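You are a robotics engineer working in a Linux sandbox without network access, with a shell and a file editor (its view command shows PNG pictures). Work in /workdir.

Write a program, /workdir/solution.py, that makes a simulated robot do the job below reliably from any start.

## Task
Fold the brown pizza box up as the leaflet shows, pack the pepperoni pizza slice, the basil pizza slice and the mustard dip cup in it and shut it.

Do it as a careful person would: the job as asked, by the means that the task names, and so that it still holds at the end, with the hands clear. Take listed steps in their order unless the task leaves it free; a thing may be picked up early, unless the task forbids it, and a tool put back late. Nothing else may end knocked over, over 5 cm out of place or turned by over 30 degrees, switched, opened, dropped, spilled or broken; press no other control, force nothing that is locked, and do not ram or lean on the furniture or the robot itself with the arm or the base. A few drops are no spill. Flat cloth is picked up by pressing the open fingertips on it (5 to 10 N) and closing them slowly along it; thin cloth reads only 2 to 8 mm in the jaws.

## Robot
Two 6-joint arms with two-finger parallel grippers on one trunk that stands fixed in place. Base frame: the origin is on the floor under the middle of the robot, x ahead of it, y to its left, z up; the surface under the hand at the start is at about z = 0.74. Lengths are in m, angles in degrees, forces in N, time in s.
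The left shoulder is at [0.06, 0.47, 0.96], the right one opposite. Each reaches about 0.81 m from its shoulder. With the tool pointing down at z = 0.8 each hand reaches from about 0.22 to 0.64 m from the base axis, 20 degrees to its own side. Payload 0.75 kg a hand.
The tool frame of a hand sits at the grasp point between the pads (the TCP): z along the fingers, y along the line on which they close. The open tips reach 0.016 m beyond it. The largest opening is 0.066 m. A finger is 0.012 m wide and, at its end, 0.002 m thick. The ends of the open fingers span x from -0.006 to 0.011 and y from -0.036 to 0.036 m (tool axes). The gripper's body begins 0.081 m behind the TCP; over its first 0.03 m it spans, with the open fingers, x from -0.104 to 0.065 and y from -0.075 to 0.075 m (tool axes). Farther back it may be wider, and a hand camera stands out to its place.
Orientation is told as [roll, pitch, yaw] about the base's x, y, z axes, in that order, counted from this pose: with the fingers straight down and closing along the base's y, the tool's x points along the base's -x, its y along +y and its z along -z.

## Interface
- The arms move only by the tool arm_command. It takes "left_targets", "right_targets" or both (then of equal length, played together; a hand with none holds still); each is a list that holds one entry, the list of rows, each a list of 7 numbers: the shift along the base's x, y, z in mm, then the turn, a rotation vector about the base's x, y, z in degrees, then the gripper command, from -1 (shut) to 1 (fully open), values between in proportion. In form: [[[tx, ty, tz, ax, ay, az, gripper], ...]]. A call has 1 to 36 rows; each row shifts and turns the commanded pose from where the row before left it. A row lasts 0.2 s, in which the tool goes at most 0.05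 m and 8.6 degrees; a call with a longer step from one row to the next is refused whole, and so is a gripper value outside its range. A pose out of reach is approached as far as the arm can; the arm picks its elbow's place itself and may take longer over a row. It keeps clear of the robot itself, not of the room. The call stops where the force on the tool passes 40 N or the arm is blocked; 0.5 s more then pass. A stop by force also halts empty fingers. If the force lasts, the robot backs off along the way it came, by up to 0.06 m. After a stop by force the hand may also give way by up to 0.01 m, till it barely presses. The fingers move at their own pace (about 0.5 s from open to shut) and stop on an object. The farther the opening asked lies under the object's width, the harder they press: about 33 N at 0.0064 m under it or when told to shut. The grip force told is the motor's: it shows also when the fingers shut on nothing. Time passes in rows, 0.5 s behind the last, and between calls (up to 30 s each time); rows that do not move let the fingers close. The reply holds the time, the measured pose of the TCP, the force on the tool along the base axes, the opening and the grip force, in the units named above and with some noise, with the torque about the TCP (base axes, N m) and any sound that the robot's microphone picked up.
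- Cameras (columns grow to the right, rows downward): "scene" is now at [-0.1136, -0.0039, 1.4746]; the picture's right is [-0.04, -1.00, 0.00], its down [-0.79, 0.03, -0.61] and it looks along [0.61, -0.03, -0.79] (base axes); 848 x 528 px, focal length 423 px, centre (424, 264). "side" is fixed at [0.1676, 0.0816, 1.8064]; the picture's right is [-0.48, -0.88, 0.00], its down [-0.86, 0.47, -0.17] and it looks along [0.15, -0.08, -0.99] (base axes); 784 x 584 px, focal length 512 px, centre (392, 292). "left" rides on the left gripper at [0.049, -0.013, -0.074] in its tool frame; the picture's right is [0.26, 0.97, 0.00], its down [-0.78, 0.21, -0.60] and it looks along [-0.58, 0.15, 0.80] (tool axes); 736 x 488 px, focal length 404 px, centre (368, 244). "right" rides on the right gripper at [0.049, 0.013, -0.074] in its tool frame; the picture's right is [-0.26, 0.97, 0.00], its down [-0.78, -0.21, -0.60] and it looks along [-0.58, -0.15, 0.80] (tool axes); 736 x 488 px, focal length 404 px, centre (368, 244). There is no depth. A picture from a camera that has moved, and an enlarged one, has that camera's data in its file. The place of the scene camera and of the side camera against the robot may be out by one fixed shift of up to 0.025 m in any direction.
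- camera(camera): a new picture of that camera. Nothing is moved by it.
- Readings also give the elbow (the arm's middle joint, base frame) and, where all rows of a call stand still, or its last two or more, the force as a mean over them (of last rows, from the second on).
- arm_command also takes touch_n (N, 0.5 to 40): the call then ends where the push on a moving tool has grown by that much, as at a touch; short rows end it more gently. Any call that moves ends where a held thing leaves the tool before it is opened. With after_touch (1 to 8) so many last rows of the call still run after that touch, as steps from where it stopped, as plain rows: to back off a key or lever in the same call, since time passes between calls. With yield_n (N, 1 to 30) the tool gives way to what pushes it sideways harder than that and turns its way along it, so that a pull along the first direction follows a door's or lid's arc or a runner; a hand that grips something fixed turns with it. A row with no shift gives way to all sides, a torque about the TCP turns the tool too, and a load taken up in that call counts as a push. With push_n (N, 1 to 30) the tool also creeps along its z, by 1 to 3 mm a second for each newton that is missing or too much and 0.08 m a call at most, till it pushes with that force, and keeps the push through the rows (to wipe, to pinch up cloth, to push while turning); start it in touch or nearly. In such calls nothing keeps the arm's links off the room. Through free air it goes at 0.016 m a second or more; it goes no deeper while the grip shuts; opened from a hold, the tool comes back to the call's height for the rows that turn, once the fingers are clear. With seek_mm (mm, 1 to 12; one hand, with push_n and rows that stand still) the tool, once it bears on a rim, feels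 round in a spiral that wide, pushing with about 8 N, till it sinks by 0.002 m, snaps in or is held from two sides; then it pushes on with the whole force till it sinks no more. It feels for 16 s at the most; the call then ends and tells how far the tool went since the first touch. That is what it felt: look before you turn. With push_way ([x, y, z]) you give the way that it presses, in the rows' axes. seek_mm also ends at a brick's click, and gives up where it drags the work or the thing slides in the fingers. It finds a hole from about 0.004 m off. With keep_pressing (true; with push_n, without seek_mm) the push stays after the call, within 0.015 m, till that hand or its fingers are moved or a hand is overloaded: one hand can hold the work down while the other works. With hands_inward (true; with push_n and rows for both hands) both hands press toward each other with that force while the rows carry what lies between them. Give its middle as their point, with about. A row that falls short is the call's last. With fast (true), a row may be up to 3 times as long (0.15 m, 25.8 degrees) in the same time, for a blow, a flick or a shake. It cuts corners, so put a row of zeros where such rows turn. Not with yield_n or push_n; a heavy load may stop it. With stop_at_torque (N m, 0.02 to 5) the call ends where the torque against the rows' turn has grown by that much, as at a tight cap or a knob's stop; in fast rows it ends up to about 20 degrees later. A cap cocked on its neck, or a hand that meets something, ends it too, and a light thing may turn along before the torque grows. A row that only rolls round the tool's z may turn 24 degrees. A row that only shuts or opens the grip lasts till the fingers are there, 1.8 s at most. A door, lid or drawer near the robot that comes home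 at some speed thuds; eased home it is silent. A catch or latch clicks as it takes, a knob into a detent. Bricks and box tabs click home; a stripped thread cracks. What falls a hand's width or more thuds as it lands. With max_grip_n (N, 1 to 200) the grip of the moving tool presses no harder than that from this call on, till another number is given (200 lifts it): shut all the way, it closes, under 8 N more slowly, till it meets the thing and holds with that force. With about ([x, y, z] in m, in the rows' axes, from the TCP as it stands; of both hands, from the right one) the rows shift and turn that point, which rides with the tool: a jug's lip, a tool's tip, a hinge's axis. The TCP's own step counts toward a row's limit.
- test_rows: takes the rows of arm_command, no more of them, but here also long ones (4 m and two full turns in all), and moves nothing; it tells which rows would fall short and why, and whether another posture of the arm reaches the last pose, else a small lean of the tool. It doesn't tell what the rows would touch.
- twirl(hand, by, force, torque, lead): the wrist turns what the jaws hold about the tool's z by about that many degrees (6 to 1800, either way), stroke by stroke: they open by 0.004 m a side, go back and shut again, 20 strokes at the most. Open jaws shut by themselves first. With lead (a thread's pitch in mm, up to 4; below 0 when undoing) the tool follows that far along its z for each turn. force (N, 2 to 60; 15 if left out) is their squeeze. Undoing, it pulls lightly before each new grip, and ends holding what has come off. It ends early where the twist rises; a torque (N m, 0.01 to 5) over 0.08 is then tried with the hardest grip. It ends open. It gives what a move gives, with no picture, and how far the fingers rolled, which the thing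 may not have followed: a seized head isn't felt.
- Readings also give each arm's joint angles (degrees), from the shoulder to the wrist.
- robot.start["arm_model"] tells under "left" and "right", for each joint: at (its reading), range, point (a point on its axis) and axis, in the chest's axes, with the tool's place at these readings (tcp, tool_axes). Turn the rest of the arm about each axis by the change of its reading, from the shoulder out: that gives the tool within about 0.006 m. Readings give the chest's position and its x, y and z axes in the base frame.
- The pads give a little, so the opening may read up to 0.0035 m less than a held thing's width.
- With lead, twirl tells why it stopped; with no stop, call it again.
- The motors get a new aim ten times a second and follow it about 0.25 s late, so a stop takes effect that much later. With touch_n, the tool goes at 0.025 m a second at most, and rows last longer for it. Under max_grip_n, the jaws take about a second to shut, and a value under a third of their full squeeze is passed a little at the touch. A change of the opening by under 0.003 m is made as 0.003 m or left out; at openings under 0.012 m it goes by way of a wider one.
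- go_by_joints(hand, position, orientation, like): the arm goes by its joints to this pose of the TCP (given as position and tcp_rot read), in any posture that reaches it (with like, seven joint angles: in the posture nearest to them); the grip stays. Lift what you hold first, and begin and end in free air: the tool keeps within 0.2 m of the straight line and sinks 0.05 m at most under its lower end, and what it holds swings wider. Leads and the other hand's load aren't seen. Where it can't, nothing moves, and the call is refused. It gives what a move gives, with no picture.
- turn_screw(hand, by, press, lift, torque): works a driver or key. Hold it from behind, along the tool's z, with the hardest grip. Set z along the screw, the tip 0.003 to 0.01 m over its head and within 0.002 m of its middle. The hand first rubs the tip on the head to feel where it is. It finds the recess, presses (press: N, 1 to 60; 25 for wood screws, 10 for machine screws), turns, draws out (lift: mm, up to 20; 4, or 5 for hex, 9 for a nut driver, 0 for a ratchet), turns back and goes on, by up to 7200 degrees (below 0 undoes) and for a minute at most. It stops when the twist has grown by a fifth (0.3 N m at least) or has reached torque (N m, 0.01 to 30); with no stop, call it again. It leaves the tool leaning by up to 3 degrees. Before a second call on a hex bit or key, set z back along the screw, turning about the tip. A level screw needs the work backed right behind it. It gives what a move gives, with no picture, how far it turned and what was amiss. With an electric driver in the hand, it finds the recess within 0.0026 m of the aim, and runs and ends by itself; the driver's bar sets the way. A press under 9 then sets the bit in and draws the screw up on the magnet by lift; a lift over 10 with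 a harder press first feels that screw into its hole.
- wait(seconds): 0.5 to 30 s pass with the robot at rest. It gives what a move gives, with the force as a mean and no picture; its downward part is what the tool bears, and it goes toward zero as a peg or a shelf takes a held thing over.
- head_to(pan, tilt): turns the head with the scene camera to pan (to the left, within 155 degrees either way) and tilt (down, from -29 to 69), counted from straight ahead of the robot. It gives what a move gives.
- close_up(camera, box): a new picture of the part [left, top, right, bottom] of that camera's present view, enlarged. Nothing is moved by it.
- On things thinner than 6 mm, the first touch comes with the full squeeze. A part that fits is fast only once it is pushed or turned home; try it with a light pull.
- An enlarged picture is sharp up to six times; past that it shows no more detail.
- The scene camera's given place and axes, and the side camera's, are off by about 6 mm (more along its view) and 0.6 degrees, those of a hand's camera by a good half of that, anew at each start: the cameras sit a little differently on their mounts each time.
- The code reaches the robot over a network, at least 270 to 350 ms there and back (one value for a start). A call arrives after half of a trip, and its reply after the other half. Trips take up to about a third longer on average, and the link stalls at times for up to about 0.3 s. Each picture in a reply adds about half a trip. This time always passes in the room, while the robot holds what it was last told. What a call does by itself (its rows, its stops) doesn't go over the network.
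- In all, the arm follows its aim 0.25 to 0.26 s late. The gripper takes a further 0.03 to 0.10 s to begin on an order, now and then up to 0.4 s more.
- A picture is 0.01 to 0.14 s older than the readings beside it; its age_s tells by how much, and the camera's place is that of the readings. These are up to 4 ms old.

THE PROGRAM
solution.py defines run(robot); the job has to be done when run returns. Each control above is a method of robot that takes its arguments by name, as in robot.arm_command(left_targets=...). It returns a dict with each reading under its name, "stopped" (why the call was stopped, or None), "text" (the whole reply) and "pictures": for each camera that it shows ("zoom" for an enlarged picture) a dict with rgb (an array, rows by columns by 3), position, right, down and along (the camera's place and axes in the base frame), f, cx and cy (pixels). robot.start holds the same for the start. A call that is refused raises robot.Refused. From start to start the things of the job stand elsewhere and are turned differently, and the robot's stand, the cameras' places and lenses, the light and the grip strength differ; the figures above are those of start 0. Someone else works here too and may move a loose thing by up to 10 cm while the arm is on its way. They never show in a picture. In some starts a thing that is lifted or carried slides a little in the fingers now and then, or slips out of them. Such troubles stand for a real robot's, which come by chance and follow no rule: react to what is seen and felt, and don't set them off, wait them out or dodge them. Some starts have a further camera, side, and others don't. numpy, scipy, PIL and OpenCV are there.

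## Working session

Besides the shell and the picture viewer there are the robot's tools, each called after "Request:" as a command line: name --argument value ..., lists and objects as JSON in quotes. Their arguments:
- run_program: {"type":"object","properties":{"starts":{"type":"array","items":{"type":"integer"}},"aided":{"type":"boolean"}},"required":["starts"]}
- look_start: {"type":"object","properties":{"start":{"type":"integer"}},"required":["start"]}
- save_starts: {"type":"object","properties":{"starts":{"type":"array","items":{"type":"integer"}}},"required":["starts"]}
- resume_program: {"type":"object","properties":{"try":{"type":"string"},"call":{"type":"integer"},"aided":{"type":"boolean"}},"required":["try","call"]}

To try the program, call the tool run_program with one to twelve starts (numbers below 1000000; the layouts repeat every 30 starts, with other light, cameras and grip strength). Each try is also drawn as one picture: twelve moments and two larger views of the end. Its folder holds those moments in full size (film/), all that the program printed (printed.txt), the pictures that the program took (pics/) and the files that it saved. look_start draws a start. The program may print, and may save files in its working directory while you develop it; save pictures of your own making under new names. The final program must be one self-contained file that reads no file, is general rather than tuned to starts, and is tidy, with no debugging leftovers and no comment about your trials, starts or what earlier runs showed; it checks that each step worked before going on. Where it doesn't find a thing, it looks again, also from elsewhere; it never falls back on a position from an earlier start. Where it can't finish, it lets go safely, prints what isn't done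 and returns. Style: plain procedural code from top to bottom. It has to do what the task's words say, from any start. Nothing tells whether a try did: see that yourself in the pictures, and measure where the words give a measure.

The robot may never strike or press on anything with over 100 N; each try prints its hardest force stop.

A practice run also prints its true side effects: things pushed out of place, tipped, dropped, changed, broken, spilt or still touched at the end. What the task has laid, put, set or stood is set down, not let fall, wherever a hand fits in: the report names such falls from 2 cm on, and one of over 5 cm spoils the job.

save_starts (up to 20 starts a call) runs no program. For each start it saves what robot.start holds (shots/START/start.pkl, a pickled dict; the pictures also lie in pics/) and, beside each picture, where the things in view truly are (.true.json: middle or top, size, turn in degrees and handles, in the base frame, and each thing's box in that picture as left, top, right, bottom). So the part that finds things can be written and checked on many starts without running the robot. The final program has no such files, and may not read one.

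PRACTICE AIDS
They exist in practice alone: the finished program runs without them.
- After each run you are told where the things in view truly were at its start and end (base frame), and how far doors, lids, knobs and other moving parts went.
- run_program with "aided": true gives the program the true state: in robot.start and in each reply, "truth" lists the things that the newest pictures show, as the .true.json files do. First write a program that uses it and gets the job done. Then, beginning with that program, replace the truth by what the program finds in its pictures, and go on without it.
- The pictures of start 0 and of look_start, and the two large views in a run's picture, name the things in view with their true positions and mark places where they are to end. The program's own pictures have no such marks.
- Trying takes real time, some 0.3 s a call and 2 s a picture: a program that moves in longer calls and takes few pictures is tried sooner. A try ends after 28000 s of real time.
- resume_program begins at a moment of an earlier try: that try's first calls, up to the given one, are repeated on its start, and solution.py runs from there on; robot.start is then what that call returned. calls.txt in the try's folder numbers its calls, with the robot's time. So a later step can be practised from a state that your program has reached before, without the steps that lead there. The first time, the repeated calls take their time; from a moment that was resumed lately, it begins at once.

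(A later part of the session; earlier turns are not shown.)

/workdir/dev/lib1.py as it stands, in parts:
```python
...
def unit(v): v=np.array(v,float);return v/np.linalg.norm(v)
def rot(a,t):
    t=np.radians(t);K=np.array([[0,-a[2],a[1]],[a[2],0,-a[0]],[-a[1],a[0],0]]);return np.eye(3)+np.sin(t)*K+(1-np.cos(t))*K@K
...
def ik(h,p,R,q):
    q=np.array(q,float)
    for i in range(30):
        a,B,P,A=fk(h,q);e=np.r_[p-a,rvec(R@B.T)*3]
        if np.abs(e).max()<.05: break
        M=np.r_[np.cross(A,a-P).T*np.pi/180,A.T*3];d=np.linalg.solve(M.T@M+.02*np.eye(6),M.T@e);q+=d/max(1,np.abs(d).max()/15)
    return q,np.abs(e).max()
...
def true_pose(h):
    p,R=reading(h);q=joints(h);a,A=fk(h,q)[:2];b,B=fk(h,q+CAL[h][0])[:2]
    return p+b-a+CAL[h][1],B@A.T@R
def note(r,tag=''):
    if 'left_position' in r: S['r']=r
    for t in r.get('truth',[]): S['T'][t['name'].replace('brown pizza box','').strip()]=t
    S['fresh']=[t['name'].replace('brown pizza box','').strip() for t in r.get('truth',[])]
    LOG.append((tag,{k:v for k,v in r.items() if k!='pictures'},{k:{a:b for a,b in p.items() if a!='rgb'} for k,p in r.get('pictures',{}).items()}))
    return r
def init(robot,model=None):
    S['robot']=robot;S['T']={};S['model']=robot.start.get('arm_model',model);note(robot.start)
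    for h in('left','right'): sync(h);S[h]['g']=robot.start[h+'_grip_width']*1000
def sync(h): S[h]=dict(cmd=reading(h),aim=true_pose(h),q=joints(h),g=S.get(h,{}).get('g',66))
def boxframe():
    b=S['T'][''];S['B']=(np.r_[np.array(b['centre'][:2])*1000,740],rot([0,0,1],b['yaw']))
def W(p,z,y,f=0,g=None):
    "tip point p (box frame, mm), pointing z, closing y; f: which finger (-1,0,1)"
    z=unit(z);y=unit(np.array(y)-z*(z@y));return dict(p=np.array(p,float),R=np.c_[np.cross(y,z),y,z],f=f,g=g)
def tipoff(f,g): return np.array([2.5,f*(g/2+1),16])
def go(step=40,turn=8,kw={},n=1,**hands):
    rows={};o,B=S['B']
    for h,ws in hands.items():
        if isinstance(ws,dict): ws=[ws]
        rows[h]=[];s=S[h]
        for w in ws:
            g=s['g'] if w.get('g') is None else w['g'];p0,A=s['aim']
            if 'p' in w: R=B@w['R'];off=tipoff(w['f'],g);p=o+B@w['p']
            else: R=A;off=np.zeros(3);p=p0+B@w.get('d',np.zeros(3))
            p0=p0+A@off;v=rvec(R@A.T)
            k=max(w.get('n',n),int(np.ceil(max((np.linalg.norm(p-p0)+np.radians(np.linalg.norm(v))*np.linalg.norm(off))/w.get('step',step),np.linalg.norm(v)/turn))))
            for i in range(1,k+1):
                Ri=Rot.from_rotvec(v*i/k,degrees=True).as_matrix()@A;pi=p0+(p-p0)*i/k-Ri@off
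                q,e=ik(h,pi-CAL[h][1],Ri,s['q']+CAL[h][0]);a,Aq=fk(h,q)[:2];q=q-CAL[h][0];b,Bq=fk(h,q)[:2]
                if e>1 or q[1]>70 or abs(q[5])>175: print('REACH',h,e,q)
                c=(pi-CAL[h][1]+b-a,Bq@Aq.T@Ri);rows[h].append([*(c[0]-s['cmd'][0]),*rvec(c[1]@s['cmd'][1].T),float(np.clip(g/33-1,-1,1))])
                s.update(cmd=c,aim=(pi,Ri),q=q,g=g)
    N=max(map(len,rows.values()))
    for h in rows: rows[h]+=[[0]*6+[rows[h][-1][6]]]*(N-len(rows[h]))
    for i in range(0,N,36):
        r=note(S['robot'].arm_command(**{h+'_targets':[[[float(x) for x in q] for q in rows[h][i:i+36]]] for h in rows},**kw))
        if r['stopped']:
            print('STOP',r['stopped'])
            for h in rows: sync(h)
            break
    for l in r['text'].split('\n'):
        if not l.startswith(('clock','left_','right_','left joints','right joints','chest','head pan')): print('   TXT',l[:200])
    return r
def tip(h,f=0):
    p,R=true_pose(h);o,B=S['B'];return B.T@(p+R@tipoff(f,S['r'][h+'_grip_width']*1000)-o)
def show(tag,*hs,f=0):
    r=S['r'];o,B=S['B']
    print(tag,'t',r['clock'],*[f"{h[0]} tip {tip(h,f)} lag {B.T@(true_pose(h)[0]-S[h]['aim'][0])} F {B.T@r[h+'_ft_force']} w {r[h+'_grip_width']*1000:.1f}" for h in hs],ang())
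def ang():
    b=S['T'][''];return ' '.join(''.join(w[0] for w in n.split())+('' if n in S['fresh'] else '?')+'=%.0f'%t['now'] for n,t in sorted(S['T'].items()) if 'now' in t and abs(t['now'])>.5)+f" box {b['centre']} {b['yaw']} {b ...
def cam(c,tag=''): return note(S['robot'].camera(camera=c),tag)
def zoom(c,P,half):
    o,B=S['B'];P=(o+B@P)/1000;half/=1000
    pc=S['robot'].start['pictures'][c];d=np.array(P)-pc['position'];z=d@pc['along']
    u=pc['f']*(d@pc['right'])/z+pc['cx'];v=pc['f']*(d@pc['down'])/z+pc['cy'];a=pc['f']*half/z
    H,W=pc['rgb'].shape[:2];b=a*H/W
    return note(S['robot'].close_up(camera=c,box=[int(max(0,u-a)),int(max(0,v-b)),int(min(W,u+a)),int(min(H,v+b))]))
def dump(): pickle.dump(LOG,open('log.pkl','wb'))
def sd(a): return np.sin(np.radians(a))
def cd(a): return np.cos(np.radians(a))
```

Request:
run_program --starts '[0]' --aided true

```text
start 0: the program ran to its end; ended at 55 s after 49 calls; force stops 0; side effects: pizza box is still touched; picture: runs/005_start0/film.png
truly, at the start (base frame, m): brown pizza box middle [0.387, 0.065, 0.741], turned 176.0 degrees; pepperoni pizza slice middle [0.351, 0.388, 0.75], turned -86.0 degrees; brown pizza box inside top [0.386, 0.063, 0.743], turned 176.0 degrees; basil pizza slice middle [0.444, 0.413, 0.75], turned 85.0 degrees; mustard dip cup middle [0.506, -0.392, 0.754], turned 157.0 degrees; brown pizza box right back ear middle [0.259, -0.049, 0.741], turned to 0.0 degrees (shut 90.0, open 0.0); brown pizza box back wall middle [0.377, -0.058, 0.741], turned to -0.0 degrees (shut 90.0, open 0.0); brown pizza box right lid wing middle [0.26, -0.171, 0.741], turned to 0.0 degrees (shut 90.0, open 0.0); brown pizza box right side middle [0.269, 0.074, 0.741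], turned to 0.0 degrees (shut 90.0, open 0.0); brown pizza box lid middle [0.368, -0.176, 0.741], turned to 0.0 degrees (shut 90.0, open 0.0); brown pizza box left back ear middle [0.495, -0.067, 0.741], turned to 0.0 degrees (shut 90.0, open 0.0); brown pizza box inner wall middle [0.4, 0.242, 0.741], turned to 0.0 degrees (shut 90.0, open 0.0); brown pizza box wall top middle [0.398, 0.215, 0.741], turned to -0.0 degrees (shut 90.0, open 0.0); brown pizza box front wall middle [0.396, 0.188, 0.741], turned to -0.0 degrees (shut 90.0, open 0.0); brown pizza box left lid wing middle [0.476, -0.188, 0.741], turned to 0.0 degrees (shut 90.0, open 0.0); brown pizza box lid flap middle [0.359, -0.289, 0.741], turned to 0.0 degrees (shut 90.0, open 0.0)
truly, at the end (base frame, m): brown pizza box middle [0.374, 0.062, 0.742], turned 178.0 degrees; pepperoni pizza slice middle [0.351, 0.388, 0.75], turned -86.0 degrees; brown pizza box inside top [0.374, 0.06, 0.743], turned 178.0 degrees; basil pizza slice middle [0.444, 0.413, 0.75], turned 85.0 degrees; mustard dip cup middle [0.506, -0.392, 0.754], turned 157.0 degrees; brown pizza box back wall middle [0.369, -0.061, 0.742], turned to -0.0 degrees (shut 90.0, open 0.0); brown pizza box left front ear middle [0.497, 0.182, 0.742], turned to 0.0 degrees (shut 90.0, open 0.0); brown pizza box right back ear middle [0.251, -0.056, 0.742], turned to 0.0 degrees (shut 90.0, open 0.0); brown pizza box left side middle [0.492, 0.058, 0.742], turned to -0.0 degrees (shut 90.0, open 0.0); brown pizza box right side middle [0.256, 0.067, 0.742], turned to -0.0 degrees (shut 90.0, open 0.0); brown pizza box front wall middle [0.379, 0.185, 0.742], turned to 0.0 degrees (shut 90.0, open 0.0); brown pizza box wall top middle [0.38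, 0.213, 0.742], turned to -0.0 degrees (shut 90.0, open 0.0); brown pizza box left back ear middle [0.487, -0.065, 0.742], turned to 0.0 degrees (shut 90.0, open 0.0); brown pizza box inner wall middle [0.381, 0.24, 0.742], turned to -0.0 degrees (shut 90.0, open 0.0); brown pizza box lid middle [0.365, -0.179, 0.742], turned to 0.0 degrees (shut 90.0, open 0.0); brown pizza box right lid wing middle [0.256, -0.178, 0.741], turned to 0.0 degrees (shut 90.0, open 0.0)
truly, parts that move: brown pizza box right back ear turns from 90 (shut) to 0 (open) degrees: 0 at the start, 0 to 0 on the way, 0 at the end; brown pizza box back wall turns from 90 (shut) to 0 (open) degrees: -0 at the start, -0 to -0 on the way, -0 at the end; brown pizza box right lid wing turns from 90 (shut) to 0 (open) degrees: 0 at the start, 0 to 0 on the way, 0 at the end; brown pizza box right side turns from 90 (shut) to 0 (open) degrees: 0 at the start, 0 to 0 on the way, -0 at the end; brown pizza box lid turns from 90 (shut) to 0 (open) degrees: 0 at the start, 0 to 0 on the way, 0 at the end; brown pizza box left back ear turns from 90 (shut) to 0 (open) degrees: 0 at the start, 0 to 0 on the way, 0 at the end; brown pizza box inner wall turns from 90 (shut) to 0 (open) degrees: 0 at the start, 0 to 0 on the way, -0 at the end; brown pizza box wall top turns from 90 (shut) to 0 (open) degrees: -0 at the start, -0 to -0 on the way, -0 at the end
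8.1 l tip [-118.8  -91.8    5.4] lag [ 18.5 -20.5  11.2] F [-5.8  1.5  3.1] w 0.0  box [0.38, 0.064, 0.742] 177.0 0
(-135, -3) t 19.6 l tip [-115.4  -92.1    5.3] lag [ 18.8 -20.7   9.1] F [-5.8  2.2  1.5] w 0.0  box [0.378, 0.063, 0.742] 177.0 0
(-133, 0) t 21.1 l tip [-111.   -91.3    5.2] lag [ 21.2 -19.8   6.1] F [-5.3  1.6 -0.5] w 0.0  box [0.375, 0.063, 0.742] 178.0 0
(-132, 3) t 22.5 l tip [-107.8  -90.9    5.3] lag [ 23.3 -19.4   3.1] F [-4.9  1.7 -3. ] w 0.0  box [0.374, 0.062, 0.742] 178.0 0
(-131, 6) t 24.0 l tip [-106.6  -89.1    8.5] lag [ 23.5 -17.7   3.3] F [-4.2  2.7 -2.6] w 0.0  box [0.374, 0.062, 0.742] 178.0 0
(-130, 10) t 25.5 l tip [-105.3  -89.6   11.9] lag [ 23.8 -18.1   2.7] F [-4.8  2.9 -2.6] w 0.0  box [0.374, 0.062, 0.742] 178.0 0
(-128, 15) t 26.9 l tip [-103.6  -88.8   17.3] lag [ 23.5 -17.4   3.1] F [-4.1  2.6 -2.8] w 0.0  box [0.374, 0.062, 0.742] 178.0 0
(-125, 20) t 28.4 l tip [-100.6  -89.2   22.2] lag [ 23.5 -17.7   3. ] F [-4.9  2.3 -2.3] w 0.0  box [0.374, 0.062, 0.742] 178.0 0
(-120, 25) t 29.9 l tip [-94.9 -89.5  27.9] lag [ 24.1 -18.    3.8] F [-4.5  2.2 -1.9] w 0.0  box [0.374, 0.062, 0.742] 178.0 0
(-112, 30) t 31.4 l tip [-87.2 -89.4  33.6] lag [ 23.7 -17.9   4.4] F [-4.6  2.7 -1.8] w 0.0  box [0.374, 0.062, 0.742] 178.0 0
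(-104, 32) t 32.8 l tip [-79.4 -90.4  35.6] lag [ 23.6 -18.9   4.5] F [-4.5  2.4 -2.2] w 0.0  box [0.374, 0.062, 0.742] 178.0 0
(-96, 32) t 34.3 l tip [-71.  -90.1  36.1] lag [ 24.  -18.6   4.9] F [-5.6  2.8 -1.3] w 0.0  box [0.374, 0.062, 0.742] 178.0 0
(-88, 32) t 35.8 l tip [-63.4 -90.1  36.6] lag [ 23.6 -18.6   5.5] F [-5.   2.6 -2.5] w 0.0  box [0.374, 0.062, 0.742] 178.0 0
(-80, 30) t 37.2 l tip [-55.6 -90.6  35.4] lag [ 23.5 -19.1   6.3] F [-4.5  2.6 -2.6] w 0.0  box [0.374, 0.062, 0.742] 178.0 0
(-72, 26) t 38.7 l tip [-47.8 -90.4  31.5] lag [ 23.3 -18.9   6.4] F [-4.7  2.1 -1.5] w 0.0  box [0.374, 0.062, 0.742] 178.0 0
(-65, 22) t 40.2 l tip [-40.6 -90.2  27.8] lag [ 23.5 -18.7   6.7] F [-4.1  2.6 -2.4] w 0.0  box [0.374, 0.062, 0.742] 178.0 0
(-90, 30) t 41.6 l tip [-65.3 -88.7  46.3] lag [ 24.  -17.5  17.1] F [ 3.5 -2.2  0.1] w 0.0  box [0.374, 0.062, 0.742] 178.0 0
(-130, 35) t 43.3 l tip [-104.8  -87.7   50. ] lag [ 24.4 -16.5  15.7] F [ 3.4 -1.6  0.5] w 0.0  box [0.374, 0.062, 0.742] 178.0 0
end t 54.6 l tip [-106.1  -87.4   49.7] lag [ 23.2 -16.1  15.5] F [ 2.  -1.2  1.2] w 0.0 r tip [31.9 83.1  2.9] lag [13.3  5.9 18.6] F [-0.2  0.3 -0.1] w 0.0  box [0.374, 0.062, 0.742] 178.0 0
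```

```bash
cd /workdir; cat runs/005*/printed.txt | head -22
```

```text
REACH left 0.0023152479518870855 [ 27.9  43.3  60.   22.5  71.3 178.2]
REACH left 0.00280222454961108 [ 28.2  44.6  59.   22.3  69.3 186.2]
REACH left 0.003310614221758475 [ 28.7  46.   57.8  21.9  67.4 194.4]
   TXT left hand out of reach, approached as far as the arm can: row 20 (row 20: joint 6 at its end (1 is at the shoulder); short by 0.006 m and 4.0 degrees)
REACH right 0.04028511759744079 [  52.7   39.6  100.1   60.8   13.1 -182. ]
REACH right 0.04384295338724826 [  52.7   40.3  100.    63.2   12.8 -184.5]
REACH right 0.04766320250555839 [  52.7   41.    99.8   65.8   12.6 -187.1]
REACH right 0.012294703584588229 [  52.7   41.7   99.7   68.5   12.3 -189.9]
REACH right 0.012960870452596144 [  52.7   42.5   99.5   71.2   12.1 -192.6]
REACH right 0.01398987406625584 [  52.7   43.2   99.4   73.9   12.  -195.4]
hold t 7.6 r tip [30.2 81.7  6.6] lag [11.6  4.6 22.3] F [0.1 0.3 2.2] w 0.0  box [0.387, 0.065, 0.741] 176.0 0
REACH left 0.0005534806117427944 [ 28.6  46.4  58.1  22.   66.8 186.5]
REACH left 0.0005531151726985272 [ 28.6  46.8  58.3  22.1  66.2 178.7]
above t 11.2 l tip [-135.4  -88.2   28.4] lag [ 19.1 -16.9  19.2] F [-0.9 -0.5  1.3] w 0.0  box [0.387, 0.065, 0.741] 176.0 0
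down t 12.2 l tip [-134.4  -88.4   22.9] lag [ 20.  -17.   18.7] F [-0.1 -0.1  1. ] w 0.0  box [0.387, 0.065, 0.741] 176.0 0
down t 13.2 l tip [-134.4  -88.4   17.9] lag [ 20.  -17.1  18.7] F [-1.1 -0.3  1.9] w 0.0  box [0.387, 0.065, 0.741] 176.0 0
down t 14.2 l tip [-133.9  -88.3   12.7] lag [ 20.5 -17.   18.5] F [-0.6  0.4  0.7] w 0.0  box [0.387, 0.065, 0.741] 176.0 0
(-148, -5) t 15.2 l tip [-127.3  -89.8    5.2] lag [ 19.9 -18.4  11. ] F [-6.8  1.6  2.8] w 0.0  box [0.386, 0.065, 0.742] 176.0 0
(-143, -5) t 16.7 l tip [-123.8  -90.8    5.2] lag [ 18.5 -19.5  11. ] F [-6.2  1.5  1.2] w 0.0  box [0.384, 0.064, 0.742] 176.0 0
(-138, -5) t 18.1 l tip [-118.8  -91.8    5.4] lag [ 18.5 -20.5  11.2] F [-5.8  1.5  3.1] w 0.0  box [0.38, 0.064, 0.742] 177.0 0
(-135, -3) t 19.6 l tip [-115.4  -92.1    5.3] lag [ 18.8 -20.7   9.1] F [-5.8  2.2  1.5] w 0.0  box [0.378, 0.063, 0.742] 177.0 0
(-133, 0) t 21.1 l tip [-111.   -91.3    5.2] lag [ 21.2 -19.8   6.1] F [-5.3  1.6 -0.5] w 0.0  box [0.375, 0.063, 0.742] 178.0 0
```

```bash
cd /workdir; python3 - <<'E'
s=open('dev/lib1.py').read()
s=s.replace("rot([0,0,1],b['yaw']))","rot([0,0,1],b['yaw']+180))")
s=s.replace("""            if 'p' in w: R=B@w['R'];off=tipoff(w['f'],g);p=o+B@w['p']
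""","""            if 'p' in w:
                R=B@w['R'];f=w['f'];p=o+B@w['p']
                if w.get('flip',1):
                    q1=ik(h,p,R,np.r_[s['q'][:5],0])[0][5];q1=(q1+180)%360-180;q2=q1-180*np.sign(q1)
                    if abs(q2-s['q'][5])+9*max(0,abs(q2)-150)<abs(q1-s['q'][5])+9*max(0,abs(q1)-150): R=R*[-1,-1,1];f=-f
                off=tipoff(f,g);s['f']=f
""")
s=s.replace("def tip(h,f=0):\n","def tip(h,f=0):\n    f=S[h].get('f',0)\n")
s=s.replace("        if r['stopped']:\n            print('STOP',r['stopped'])","        if r['stopped'] or 'out of reach' in r['text']:\n            print('STOP',r['stopped'])")
s=s.replace("S={};","S={};OUT=open('out.txt','w')\ndef print(*a): OUT.write(' '.join(map(str,a))+'\\n');OUT.flush()\n")
s=s.replace(''' box {b['centre']} {b['yaw']} {b['tilt']}"''',''' box {S['B'][1].T@(np.array(b['centre'])*1000-S['B'][0])} {b['yaw']:.0f} {b['tilt']}"''')
open('dev/lib1.py','w').write(s)
E
cat > dev/e3.py <<'E'
def run(robot):
    init(robot);boxframe()
    zr=[.15,sd(35),-cd(35)];zl=[0,-sd(25),-cd(25)]
    go(right=[W([-20,-75,60],zr,[0,1,0],g=0)],left=[W([150,70,120],zl,[0,1,0],g=0)]);cam('scene')
    go(right=[W([-20,-75,10],zr,[0,1,0]),dict(W([-20,-75,-20],zr,[0,1,0]),step=5)]);show('hold','right')
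    go(left=[W([155,70,60],zl,[1,0,0]),W([155,70,10],zl,[1,0,0])]);show('above','left')
    for z in (5,0,-5): go(left=W([155,70,z],zl,[1,0,0]));show('down','left')
    for x,z in((148,-5),(143,-5),(138,-5),(135,-3),(133,0),(132,3),(131,6),(130,10),(128,15),(125,20),(120,25),(112,30),(104,32),(96,32),(88,32),(80,30),(72,26),(65,22),(90,30),(130,35)):
        go(left=W([x,70,z],zl,[1,0,0]));cam('scene');show((x,z),'left')
    note(robot.wait(seconds=10));cam('scene');show('end','left','right')
    dump()
E
cat dev/lib1.py dev/e3.py > solution.py; cat > o <<'E'
#!/bin/bash
d=$(ls -d /workdir/runs/*/ | tail -1); cat $d/out.txt; tail -5 $d/printed.txt
E
chmod +x o
```

```text
(no output)
```

Request:
run_program --starts '[0]' --aided true

```text
start 0: the program ran to its end; ended at 53 s after 49 calls; force stops 0; side effects: pizza box is still touched; picture: runs/006_start0/film.png
truly, at the start (base frame, m): brown pizza box middle [0.387, 0.065, 0.741], turned 176.0 degrees; pepperoni pizza slice middle [0.351, 0.388, 0.75], turned -86.0 degrees; brown pizza box inside top [0.386, 0.063, 0.743], turned 176.0 degrees; basil pizza slice middle [0.444, 0.413, 0.75], turned 85.0 degrees; mustard dip cup middle [0.506, -0.392, 0.754], turned 157.0 degrees; brown pizza box right back ear middle [0.259, -0.049, 0.741], turned to 0.0 degrees (shut 90.0, open 0.0); brown pizza box back wall middle [0.377, -0.058, 0.741], turned to -0.0 degrees (shut 90.0, open 0.0); brown pizza box right lid wing middle [0.26, -0.171, 0.741], turned to 0.0 degrees (shut 90.0, open 0.0); brown pizza box right side middle [0.269, 0.074, 0.741], turned to 0.0 degrees (shut 90.0, open 0.0); brown pizza box lid middle [0.368, -0.176, 0.741], turned to 0.0 degrees (shut 90.0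, open 0.0); brown pizza box left back ear middle [0.495, -0.067, 0.741], turned to 0.0 degrees (shut 90.0, open 0.0); brown pizza box inner wall middle [0.4, 0.242, 0.741], turned to 0.0 degrees (shut 90.0, open 0.0); brown pizza box wall top middle [0.398, 0.215, 0.741], turned to -0.0 degrees (shut 90.0, open 0.0); brown pizza box front wall middle [0.396, 0.188, 0.741], turned to -0.0 degrees (shut 90.0, open 0.0); brown pizza box left lid wing middle [0.476, -0.188, 0.741], turned to 0.0 degrees (shut 90.0, open 0.0); brown pizza box lid flap middle [0.359, -0.289, 0.741], turned to 0.0 degrees (shut 90.0, open 0.0)
truly, at the end (base frame, m): brown pizza box middle [0.383, 0.081, 0.741], turned -180.0 degrees; pepperoni pizza slice middle [0.351, 0.388, 0.75], turned -86.0 degrees; brown pizza box inside top [0.383, 0.079, 0.743], turned -180.0 degrees; basil pizza slice middle [0.444, 0.413, 0.75], turned 85.0 degrees; mustard dip cup middle [0.506, -0.392, 0.754], turned 157.0 degrees; brown pizza box back wall middle [0.384, -0.042, 0.742], turned to 0.0 degrees (shut 90.0, open 0.0); brown pizza box left side middle [0.501, 0.082, 0.742], turned to 0.0 degrees (shut 90.0, open 0.0); brown pizza box left front ear middle [0.5, 0.206, 0.742], turned to 0.0 degrees (shut 90.0, open 0.0); brown pizza box right back ear middle [0.266, -0.043, 0.742], turned to 0.0 degrees (shut 90.0, open 0.0); brown pizza box right side middle [0.265, 0.08, 0.742], turned to 0.0 degrees (shut 90.0, open 0.0); brown pizza box left back ear middle [0.502, -0.041, 0.742], turned to 0.2 degrees (shut 90.0, open 0.0); brown pizza box front wall middle [0.382, 0.204, 0.742], turned to 0.0 degrees (shut 90.0, open 0.0); brown pizza box lid middle [0.385, -0.16, 0.742], turned to -0.0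 degrees (shut 90.0, open 0.0); brown pizza box wall top middle [0.382, 0.231, 0.742], turned to 0.0 degrees (shut 90.0, open 0.0); brown pizza box right lid wing middle [0.276, -0.164, 0.742], turned to 0.0 degrees (shut 90.0, open 0.0); brown pizza box inner wall middle [0.382, 0.258, 0.742], turned to -0.0 degrees (shut 90.0, open 0.0)
truly, parts that move: brown pizza box right back ear turns from 90 (shut) to 0 (open) degrees: 0 at the start, 0 to 0 on the way, 0 at the end; brown pizza box back wall turns from 90 (shut) to 0 (open) degrees: -0 at the start, -0 to -0 on the way, 0 at the end; brown pizza box right lid wing turns from 90 (shut) to 0 (open) degrees: 0 at the start, 0 to 0 on the way, 0 at the end; brown pizza box right side turns from 90 (shut) to 0 (open) degrees: 0 at the start, 0 to 0 on the way, 0 at the end; brown pizza box lid turns from 90 (shut) to 0 (open) degrees: 0 at the start, 0 to 0 on the way, -0 at the end; brown pizza box left back ear turns from 90 (shut) to 0 (open) degrees: 0 at the start, 0 to 0.2 on the way, 0.2 at the end; brown pizza box inner wall turns from 90 (shut) to 0 (open) degrees: 0 at the start, 0 to 0 on the way, -0 at the end; brown pizza box wall top turns from 90 (shut) to 0 (open) degrees: -0 at the start, -0 to -0 on the way, 0 at the end
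```

```bash
cd /workdir; ./o
```

```text
hold t 5.0 r tip [-17.  -68.3   3.4] lag [ 2.8  6.1 23.1] F [-6.  -9.1 21. ] w 0.0  box [4.4 8.3 1. ] 175 0
above t 8.6 l tip [151.6  73.    9.7] lag [-3.3  2.6 -0. ] F [-2.2  0.8  1.6] w 0.0  box [5.4 8.4 1. ] 175 0
down t 9.6 l tip [152.   72.8   5.4] lag [-2.9  2.5  0.6] F [-1.4  1.6  1.9] w 0.0  box [5.4 8.4 1. ] 175 0
down t 10.6 l tip [151.4  72.6   3. ] lag [-3.5  2.3  3.2] F [-6.9  4.7  7. ] w 0.0  box [5.4 8.4 1. ] 175 0
down t 11.6 l tip [151.6  72.6   2.9] lag [-3.3  2.3  8.1] F [-11.4   7.1  13.2] w 0.0  box [5.4 8.4 1. ] 175 0
(148, -5) t 12.6 l tip [151.5  72.7   2.9] lag [3.4 2.5 8.1] F [ 1.7  0.7 12.4] w 0.0  box [5.4 8.4 1. ] 175 0
(143, -5) t 14.1 l tip [151.5  73.    2.8] lag [8.1 2.9 7.9] F [ 9.5 -3.6  7.1] w 0.0  box [5.4 9.4 1. ] 175 0
(138, -5) t 15.6 l tip [149.2  75.1   3. ] lag [10.6  5.   8.1] F [11.6 -4.3  6.7] w 0.0  box [ 4.3 10.3  1. ] 176 0
(135, -3) t 17.0 l tip [146.6  77.5   3.4] lag [11.   7.4  6.5] F [10.7 -3.6  6.5] w 0.0  box [ 2.2 11.2  1. ] 176 0
(133, 0) t 18.5 l tip [144.4  79.8   3.3] lag [10.9  9.6  3.4] F [11.1 -2.5  4.7] w 0.0  box [ 1.2 11.1  1. ] 177 0
(132, 3) t 20.0 l tip [142.7  81.6   3.6] lag [10.2 11.3  0.7] F [11.6 -1.6  2.5] w 0.0  box [ 0.2 12.   1. ] 177 0
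(131, 6) t 21.4 l tip [141.4  82.8   3.4] lag [10.  12.5 -2.4] F [ 9.7 -1.5  1.7] w 0.0  box [ 0.1 13.   1. ] 178 0
(130, 10) t 22.9 l tip [139.6  84.6   3.3] lag [ 9.2 14.3 -6.5] F [10.6 -1.4  0.5] w 0.0  box [-1.9 12.9  1. ] 178 0
(128, 15) t 24.4 l tip [136.5  86.9   3.4] lag [  8.2  16.5 -11.3] F [11.  -0.8  0.3] w 0.0  box [-4.  13.8  1. ] 179 0
(125, 20) t 25.9 l tip [123.8  78.3   6.1] lag [ -1.1   7.8 -13.6] F [ 4.7 -2.9 -1.3] w 0.0  box [-5.  14.7  1. ] -180 0
(120, 25) t 27.3 l tip [113.8  74.9   9.3] lag [ -5.8   4.4 -15.4] F [ 5.1 -2.3 -2.4] w 0.0  box [-5.  14.7  1. ] -180 0
(112, 30) t 28.8 l tip [104.9  74.3  14. ] lag [ -6.7   3.8 -15.7] F [ 5.3 -2.6 -2.2] w 0.0  box [-5.  14.7  1. ] -180 0
(104, 32) t 30.3 l tip [97.6 75.2 17.5] lag [ -6.1   4.6 -14.1] F [ 5.6 -2.4 -1.9] w 0.0  box [-5.  14.7  1. ] -180 0
(96, 32) t 31.8 l tip [90.3 75.6 17. ] lag [ -5.4   5.  -14.6] F [ 5.  -1.8 -1.3] w 0.0  box [-5.  14.7  1. ] -180 0
(88, 32) t 33.2 l tip [82.3 76.  18.3] lag [ -5.4   5.5 -13.3] F [ 4.  -3.  -3.1] w 0.0  box [-5.1 15.7  1. ] -180 0
(80, 30) t 34.7 l tip [73.9 74.8 16.8] lag [ -5.7   4.3 -12.9] F [ 4.5 -2.7 -1.8] w 0.0  box [-5.1 15.7  1. ] -180 0
(72, 26) t 36.1 l tip [66.2 75.1 13.8] lag [ -5.5   4.6 -11.9] F [ 4.7 -1.6 -2.4] w 0.0  box [-5.1 15.7  1. ] -180 0
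(65, 22) t 37.6 l tip [59.3 75.  10.2] lag [ -5.4   4.5 -11.5] F [ 4.4 -2.6 -2.5] w 0.0  box [-5.1 15.7  1. ] -180 0
(90, 30) t 39.1 l tip [84.9 72.8 29. ] lag [-5.1  2.5 -0.8] F [-3.5  2.1  1. ] w 0.0  box [-5.1 15.7  1. ] -180 0
(130, 35) t 40.7 l tip [124.4  73.1  32.7] lag [-5.6  2.8 -2.1] F [-4.2  1.7  0.9] w 0.0  box [-5.1 15.7  1. ] -180 0
end t 52.0 l tip [125.7  72.6  32.3] lag [-4.2  2.3 -2.5] F [-2.3  1.3  0. ] w 0.0 r tip [-19.7 -62.9   3.4] lag [ 0.1 11.5 23. ] F [-2.5 -1.9 17.4] w 0.0  box [-5.1 15.7  1. ] -180 0
```

```bash
cd /workdir; cat >> dev/lib1.py <<'E'
def turned(w,c,axis,a,d=(0,0,0),**k):
    r=rot(unit(axis),a);return dict(w,p=c+r@(w['p']-np.array(c))+d,R=r@w['R'],**k)
def look(tag,*hs): cam('scene');show(tag,*hs)
def reframe():
    cam('scene');boxframe()
E
cat > dev/e3.py <<'E'
def run(robot):
    init(robot);boxframe()
    zl=[.06,-sd(25),-cd(25)]
    go(right=[W([-60,-300,150],[0,0,-1],[0,1,0],g=66)],left=[W([119,70,120],zl,[0,1,0],g=64)])
    go(left=[W([86,70,60],zl,[1,0,0],f=-1),W([86,70,15],zl,[1,0,0],f=-1)]);show('above','left')
    e=tip('left')-[86,70,15];e[2]=0
    w=W([86,70,-8]-e,zl,[1,0,0],f=-1);go(left=dict(w,step=5));look('down','left');cam('left')
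    go(left=dict(g=40),n=3,kw=dict(max_grip_n=8));S['left']['g']=40;look('closed','left');cam('left')
    for a in (5,10,15,20,30,40):
        go(left=turned(W(w['p']+[10,0,0],zl,[1,0,0],f=-1),[96,0,-8],[0,-1,0],a),turn=3);look(a,'left')
    cam('left');zoom('scene',[100,70,20],150)
    go(left=dict(g=66),n=3);go(left=dict(d=[0,0,60]));look('free','left')
    reframe()
    # two hands: the inner wall's edge
    zr=[.15,sd(35),-cd(35)];zl=[0,-sd(30),-cd(30)]
    go(right=[W([0,0,80],zr,[1,0,0],g=66)],left=[W([0,215,120],zl,[0,1,0],g=66)])
    go(right=[W([0,0,10],zr,[1,0,0]),dict(W([0,0,-20],zr,[1,0,0]),step=5)]);show('hold','right')
    go(left=[W([0,212,15],zl,[0,1,0],f=1),dict(W([0,212,-4],zl,[0,1,0],f=1),step=5)]);look('down','left')
    for y,z in((200,-4),(192,-4),(188,-2),(188,4),(188,8),(187,12),(186,16),(185,22),(183,30),(178,40),(170,50),(160,60),(150,70),(180,70),(220,60)):
        go(left=W([0,y,z],zl,[0,1,0],f=1));look((y,z),'left')
    dump()
E
cat dev/lib1.py dev/e3.py > solution.py
```

```text
(no output)
```

Request:
run_program --starts '[0]' --aided true

```text
start 0: the program ran to its end; ended at 71 s after 61 calls; force stops 0; side effects: pizza box is still touched; picture: runs/007_start0/film.png
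truly, at the start (base frame, m): brown pizza box middle [0.387, 0.065, 0.741], turned 176.0 degrees; pepperoni pizza slice middle [0.351, 0.388, 0.75], turned -86.0 degrees; brown pizza box inside top [0.386, 0.063, 0.743], turned 176.0 degrees; basil pizza slice middle [0.444, 0.413, 0.75], turned 85.0 degrees; mustard dip cup middle [0.506, -0.392, 0.754], turned 157.0 degrees; brown pizza box right back ear middle [0.259, -0.049, 0.741], turned to 0.0 degrees (shut 90.0, open 0.0); brown pizza box back wall middle [0.377, -0.058, 0.741], turned to -0.0 degrees (shut 90.0, open 0.0); brown pizza box right lid wing middle [0.26, -0.171, 0.741], turned to 0.0 degrees (shut 90.0, open 0.0); brown pizza box right side middle [0.269, 0.074, 0.741], turned to 0.0 degrees (shut 90.0, open 0.0); brown pizza box lid middle [0.368, -0.176, 0.741], turned to 0.0 degrees (shut 90.0, open 0.0); brown pizza box left back ear middle [0.495, -0.067, 0.741], turned to 0.0 degrees (shut 90.0, open 0.0); brown pizza box inner wall middle [0.4, 0.242, 0.741], turned to 0.0 degrees (shut 90.0, open 0.0); brown pizza box wall top middle [0.398, 0.215, 0.741], turned to -0.0 degrees (shut 90.0, open 0.0); brown pizza box front wall middle [0.396, 0.188, 0.741], turned to -0.0 degrees (shut 90.0, open 0.0); brown pizza box left lid wing middle [0.476, -0.188, 0.741], turned to 0.0 degrees (shut 90.0, open 0.0); brown pizza box lid flap middle [0.359, -0.289, 0.741], turned to 0.0 degrees (shut 90.0, open 0.0)
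truly, at the end (base frame, m): brown pizza box middle [0.387, 0.059, 0.741], turned 177.0 degrees; pepperoni pizza slice middle [0.351, 0.388, 0.75], turned -86.0 degrees; brown pizza box inside top [0.387, 0.057, 0.743], turned 177.0 degrees; basil pizza slice middle [0.444, 0.413, 0.75], turned 85.0 degrees; mustard dip cup middle [0.506, -0.392, 0.754], turned 157.0 degrees; brown pizza box front wall middle [0.393, 0.182, 0.742], turned to 0.0 degrees (shut 90.0, open 0.0); brown pizza box wall top middle [0.395, 0.21, 0.742], turned to -0.0 degrees (shut 90.0, open 0.0); brown pizza box back wall middle [0.38, -0.064, 0.741], turned to 0.0 degrees (shut 90.0, open 0.0); brown pizza box inner wall middle [0.396, 0.236, 0.742], turned to -0.0 degrees (shut 90.0, open 0.0); brown pizza box right side middle [0.269, 0.066, 0.742], turned to 0.0 degrees (shut 90.0, open 0.0); brown pizza box left side middle [0.505, 0.053, 0.742], turned to 0.0 degrees (shut 90.0, open 0.0); brown pizza box left front ear middle [0.511, 0.177, 0.742], turned to 0.0 degrees (shut 90.0, open 0.0); brown pizza box right front ear middle [0.276, 0.19, 0.742], turned to 0.0 degrees (shut 90.0, open 0.0); brown pizza box right back ear middle [0.262, -0.057, 0.742], turned to 0.0 degrees (shut 90.0, open 0.0); brown pizza box left back ear middle [0.498, -0.07, 0.742], turned to 0.0 degrees (shut 90.0, open 0.0); brown pizza box lid middle [0.373, -0.182, 0.742], turned to -0.0 degrees (shut 90.0, open 0.0)
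truly, parts that move: brown pizza box right back ear turns from 90 (shut) to 0 (open) degrees: 0 at the start, 0 to 0 on the way, 0 at the end; brown pizza box back wall turns from 90 (shut) to 0 (open) degrees: -0 at the start, -0 to -0 on the way, 0 at the end; brown pizza box right lid wing turns from 90 (shut) to 0 (open) degrees: 0 at the start, 0 to 0 on the way, 0 at the end; brown pizza box right side turns from 90 (shut) to 0 (open) degrees: 0 at the start, 0 to 0 on the way, 0 at the end; brown pizza box lid turns from 90 (shut) to 0 (open) degrees: 0 at the start, 0 to 0 on the way, -0 at the end; brown pizza box left back ear turns from 90 (shut) to 0 (open) degrees: 0 at the start, 0 to 0 on the way, 0 at the end; brown pizza box inner wall turns from 90 (shut) to 0 (open) degrees: 0 at the start, 0 to 0 on the way, -0 at the end; brown pizza box wall top turns from 90 (shut) to 0 (open) degrees: -0 at the start, -0 to -0 on the way, -0 at the end
```

```bash
cd /workdir; ./o
```

```text
above t 5.8 l tip [82.5 72.1 17.2] lag [-2.5  1.9  2.5] F [-0.5 -1.2  1.4] w 66.0  box [0. 0. 1.] 176 0
down t 7.6 l tip [88.  68.   5.2] lag [-0.7  0.6 13.3] F [-7.8  6.4 18.9] w 66.0  box [ 4.3 -4.7  2. ] 175 0
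closed t 11.7 l tip [100.4  63.9   5.4] lag [-1.1 -4.1 12.8] F [-2.4  3.1 16.3] w 40.4  box [13.5 -7.1  2. ] 174 0
5 t 13.8 l tip [100.5  63.9   5.4] lag [ 0.9 -3.8 13.1] F [-3.8  1.  17.3] w 40.1  box [14.5 -7.   2. ] 174 0
10 t 15.5 l tip [100.4  63.6   5.3] lag [ 0.7 -4.1 12.8] F [-3.4  2.3 16.3] w 40.0  box [14.5 -7.   2. ] 174 0
15 t 17.2 l tip [101.2  63.1   5. ] lag [ 1.5 -4.6 12.1] F [-3.9  2.5 17.3] w 39.8  box [14.6 -8.   2. ] 174 0
20 t 18.9 l tip [101.4  63.1   5.1] lag [ 1.6 -4.6 11.9] F [-3.4  2.2 16.7] w 39.6  box [15.6 -7.9  2. ] 174 0
REACH left 0.045447360597200476 [ 36.9  41.4 101.2 117.4   5.4 175.7]
30 t 32.8 l tip [112.6  73.5   6.7] lag [12.2  6.1 12.6] F [5.1 0.9 7.9] w 38.4  box [  1.6 -22.9   2. ] 176 0
40 t 34.8 l tip [110.2  73.4   6.7] lag [11.   5.8 11.9] F [3.5 1.  7.4] w 38.8  box [ -0.3 -24.1   2. ] 176 0
free t 39.0 l tip [85.5 69.5 34.5] lag [ -2.6   1.5 -11.4] F [ 2.9 -2.5 -2.9] w 65.7  box [ -9.1 -27.7   2. ] 178 0
STOP None
   TXT left hand out of reach, approached as far as the arm can: row 5 (row 5: joint 4 at its end (1 is at the shoulder); short by 0.012 m and 8.0 degrees)
hold t 45.8 r tip [ 8.  12.2  8.7] lag [ 7.5 11.8 28.3] F [-5.5 -9.7 25.1] w 66.0  box [ 9.3 19.3  1. ] 177 0
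STOP None
   TXT left hand out of reach, approached as far as the arm can: row 1 (row 1: joint 4 at its end (1 is at the shoulder); short by 0.004 m and 5.0 degrees)
down t 46.8 l tip [ 86.3 125.1  68.5] lag [0. 0. 0.] F [ 2.  -2.9 -2.7] w 65.7  box [ 9.3 19.3  1. ] 177 0
STOP None
   TXT left hand out of reach, approached as far as the arm can: row 1 (row 1: joint 4 at its end (1 is at the shoulder); short by 0.004 m and 6.0 degrees)
(200, -4) t 48.3 l tip [ 83.9 124.7  68. ] lag [0. 0. 0.] F [ 2.2 -2.8 -1.9] w 65.7  box [ 9.3 20.3  1. ] 177 0
STOP None
   TXT left hand out of reach, approached as far as the arm can: row 1 (row 1: joint 4 at its end (1 is at the shoulder); short by 0.004 m and 6.0 degrees)
(192, -4) t 49.8 l tip [ 83.5 124.9  67.8] lag [0. 0. 0.] F [-1.2 -5.2 -4.3] w 65.7  box [ 9.3 20.3  1. ] 177 0
STOP None
   TXT left hand out of reach, approached as far as the arm can: row 1 (row 1: joint 4 at its end (1 is at the shoulder); short by 0.005 m and 6.0 degrees)
(188, -2) t 51.3 l tip [ 80.7 123.2  66.6] lag [0. 0. 0.] F [ 0.4 -3.8 -2.7] w 65.7  box [ 9.3 20.3  1. ] 177 0
STOP None
   TXT left hand out of reach, approached as far as the arm can: row 1 (row 1: joint 4 at its end (1 is at the shoulder); short by 0.004 m and 6.0 degrees)
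(188, 4) t 52.8 l tip [ 78.9 123.3  65.8] lag [0. 0. 0.] F [-2.2 -5.8 -3.5] w 65.7  box [ 9.3 20.3  1. ] 177 0
STOP None
   TXT left hand out of reach, approached as far as the arm can: row 1 (row 1: joint 4 at its end (1 is at the shoulder); short by 0.004 m and 6.0 degrees)
(188, 8) t 54.3 l tip [ 75.8 122.9  64.3] lag [0. 0. 0.] F [-0.1 -5.2 -3.3] w 65.7  box [ 9.3 20.3  1. ] 177 0
STOP None
   TXT left hand out of reach, approached as far as the arm can: row 1 (row 1: joint 4 at its end (1 is at the shoulder); short by 0.004 m and 7.0 degrees)
(187, 12) t 55.8 l tip [ 74.  121.6  63.8] lag [0. 0. 0.] F [ 0.8 -4.4 -3.1] w 65.7  box [ 9.3 20.3  1. ] 177 0
STOP None
   TXT left hand out of reach, approached as far as the arm can: row 1 (row 1: joint 4 at its end (1 is at the shoulder); short by 0.004 m and 7.0 degrees)
(186, 16) t 57.3 l tip [ 73.3 121.5  63.3] lag [0. 0. 0.] F [-0.2 -4.3 -3.2] w 65.7  box [ 9.3 20.3  1. ] 177 0
STOP None
   TXT left hand out of reach, approached as far as the arm can: row 1 (row 1: joint 4 at its end (1 is at the shoulder); short by 0.004 m and 7.0 degrees)
(185, 22) t 58.9 l tip [ 71.  120.5  63.4] lag [0. 0. 0.] F [ 0.7 -4.1 -3.7] w 65.7  box [ 9.3 21.3  1. ] 177 0
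STOP None
   TXT left hand out of reach, approached as far as the arm can: row 1 (row 1: joint 4 at its end (1 is at the shoulder); short by 0.004 m and 7.0 degrees)
(183, 30) t 60.4 l tip [ 69.6 119.9  63.3] lag [0. 0. 0.] F [ 0.7 -3.1 -3.4] w 65.7  box [ 9.3 21.3  1. ] 177 0
STOP None
   TXT left hand out of reach, approached as far as the arm can: row 1 (row 1: joint 4 at its end (1 is at the shoulder); short by 0.004 m and 6.0 degrees)
(178, 40) t 61.9 l tip [ 67.4 119.9  62.9] lag [0. 0. 0.] F [ 0.7 -3.6 -3.1] w 65.7  box [ 9.3 21.3  1. ] 177 0
STOP None
   TXT left hand out of reach, approached as far as the arm can: row 1 (row 1: joint 4 at its end (1 is at the shoulder); short by 0.003 m and 6.0 degrees)
(170, 50) t 63.4 l tip [ 66.2 118.6  63.1] lag [0. 0. 0.] F [ 0.3 -2.7 -2.7] w 65.7  box [ 9.3 21.3  1. ] 177 0
STOP None
   TXT left hand out of reach, approached as far as the arm can: row 5 (row 5: joint 4 at its end (1 is at the shoulder); short by 0.002 m and 4.0 degrees)
(160, 60) t 65.6 l tip [ 29.7 118.8  65.2] lag [0. 0. 0.] F [-0.2 -0.6 -2.1] w 65.7  box [10.3 21.4  1. ] 177 0
STOP None
   TXT left hand out of reach, approached as far as the arm can: row 1 (row 1: joint 4 at its end (1 is at the shoulder); short by 0.002 m and 4.0 degrees)
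(150, 70) t 67.1 l tip [ 29.7 117.2  66. ] lag [0. 0. 0.] F [ 0.9 -1.2 -2.2] w 65.7  box [10.3 21.4  1. ] 177 0
STOP None
   TXT left hand out of reach, approached as far as the arm can: row 2 (row 2: joint 4 at its end (1 is at the shoulder); short by 0.005 m and 8.0 degrees)
(180, 70) t 68.8 l tip [ 24.6 118.1  69. ] lag [0. 0. 0.] F [-0.2 -0.4 -3.4] w 65.7  box [10.3 21.4  1. ] 177 0
STOP None
   TXT left hand out of reach, approached as far as the arm can: row 1 (row 1: joint 4 at its end (1 is at the shoulder); short by 0.005 m and 4.0 degrees)
(220, 60) t 70.3 l tip [ 20.3 120.8  69. ] lag [0. 0. 0.] F [-0.5  0.5 -2.8] w 65.7  box [10.3 21.4  1. ] 177 0
```

```bash
cd /workdir; python3 - <<'E'
s=open('dev/lib1.py').read()
s=s.replace("if e>1 or q[1]>70 or abs(q[5])>175: print('REACH',h,e,q)","if e>1 or q[1]>69 or abs(q[5])>172 or abs(q[3])>170 or abs(q[4])<12 or q[4]>124: bad=(h,round(e),q,w.get('p'))")
s=s.replace("    rows={};o,B=S['B']\n","    rows={};o,B=S['B'];bad=None\n").replace("    N=max(map(len,rows.values()))\n","    if bad: print('REACH',*bad)\n    N=max(map(len,rows.values()))\n")
s=s.replace("            for h in rows: sync(h)\n            break","            print(r['text'][-200:]);dump();raise SystemError")
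s=s.replace("for k,p in r.get('pictures',{}).items()}))","for k,p in r.get('pictures',{}).items()},{h:dict(S[h]) for h in('left','right') if h in S}))")
s=s.replace("lag {B.T@(true_pose(h)[0]-S[h]['aim'][0])} F {B.T@r[h+'_ft_force']} w {r[h+'_grip_width']*1000:.1f}","lag {np.round(B.T@(true_pose(h)[0]-S[h]['aim'][0])).astype(int)} F {np.round(B.T@r[h+'_ft_force']).astype(int)} w {r[h+'_grip_width']*1000:.0f}")
s=s.replace("print(tag,'t',r['clock'],","print(tag,'#%d'%(len(LOG)-1+S.get('n0',0)),")
s=s.replace("{S['B'][1].T@(np.array(b['centre'])*1000-S['B'][0])}","{np.round(S['B'][1].T@(np.array(b['centre'])*1000-S['B'][0])).astype(int)}")
open('dev/lib1.py','w').write(s)
E
cat > dev/dry.py <<'E'
import sys,pickle,json,glob,os,numpy as np
sys.path.insert(0,'/workdir');n=int(sys.argv[1]) if len(sys.argv)>1 else 0
st=pickle.load(open(f'/workdir/shots/{n}/start.pkl','rb'));T={}
for f in glob.glob(f'/workdir/shots/{n}/pics/*.true.json'):
    for t in json.load(open(f))['things']: T[t['name']]=t
st['truth']=list(T.values());os.chdir('/tmp')
import solution as s
class Fake:
    start=st
    def __init__(me): me.r={k:v for k,v in st.items() if k!='pictures'};me.r['text']='';me.Q={'left':[],'right':[]}
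    def arm_command(me,**k):
        r=me.r=dict(me.r)
        for h in('left','right'):
            if h+'_targets' in k:
                for w in k[h+'_targets'][0]: assert np.linalg.norm(w[:3])<50 and np.linalg.norm(w[3:6])<8.6,w
                p,R=s.S[h]['cmd'];q=s.S[h]['q'];me.Q[h].append(q)
                r[h+'_position']=p/1000;r[h+'_tcp_rot']=s.Rot.from_matrix(R@s.R0).as_euler('xyz',degrees=True);r[h+'_joint angles']=np.insert(q,2,0);r[h+'_grip_width']=s.S[h]['g']/1000
        return r
    def camera(me,**k): return {'truth':st['truth']}
    close_up=camera
    def wait(me,**k): return me.r
f=Fake();s.run(f)
for l in open('/tmp/out.txt'):
    if 'REACH' in l or 'HIT' in l: print(l,end='')
for h in f.Q:
    if f.Q[h]: print(h,np.min(f.Q[h],0),np.max(f.Q[h],0))
E
cat > dev/e3.py <<'E'
def run(robot):
    init(robot);boxframe()
    zl=[-.07,-sd(10),-cd(10)];Y=80
    go(right=[W([-60,-300,150],[0,0,-1],[0,1,0],g=66)],left=[W([119,Y,120],zl,[0,1,0],g=66)])
    go(left=[W([84,Y,60],zl,[1,0,0],f=-1),W([84,Y,15],zl,[1,0,0],f=-1)]);show('above','left')
    e=tip('left')-[84,Y,15];e[2]=0
    w=W([84,Y,-8]-e,zl,[1,0,0],f=-1);go(left=dict(w,step=5));look('down','left');cam('left')
    go(left=dict(g=40),n=3,kw=dict(max_grip_n=8));look('closed','left');cam('left')
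    for a in (5,10,15,20,25):
        go(left=turned(W(w['p']+[13,0,0],zl,[1,0,0],f=-1),[90,0,-8],[0,-1,0],a),turn=3);look(a,'left')
    cam('left');zoom('scene',[100,70,20],150)
    go(left=dict(g=66),n=3);go(left=dict(d=[0,0,60]));look('free','left')
    reframe()
    zr=[.15,sd(20),-cd(20)];zl=[0,-sd(15),-cd(15)]
    go(right=[W([-20,-40,80],zr,[1,0,0],g=66)],left=[W([0,215,120],zl,[0,1,0],g=66)])
    go(right=[W([-20,-40,10],zr,[1,0,0]),dict(W([-20,-40,-20],zr,[1,0,0]),step=5)]);look('hold','right');boxframe()
    go(left=[W([0,212,15],zl,[0,1,0],f=1),dict(W([0,212,-4],zl,[0,1,0],f=1),step=5)]);look('down','left')
    for y,z in((200,-4),(192,-4),(188,-2),(188,4),(188,8),(187,12),(186,16),(185,22),(183,30),(178,40),(170,50),(160,60),(150,70),(180,70),(220,60)):
        go(left=W([0,y,z],zl,[0,1,0],f=1));look((y,z),'left')
    dump()
E
cat dev/lib1.py dev/e3.py > solution.py; python3 dev/dry.py
```

```text
left [22.3 13.3 51.3 -9.5 25.8  0.8] [ 38.6  57.2 112.2  21.9  79.9 124.8]
right [ 43.8   5.3  76.1   0.1  31.8 -27.6] [ 57.8  50.6 113.9   3.1  61.8  49.1]
```

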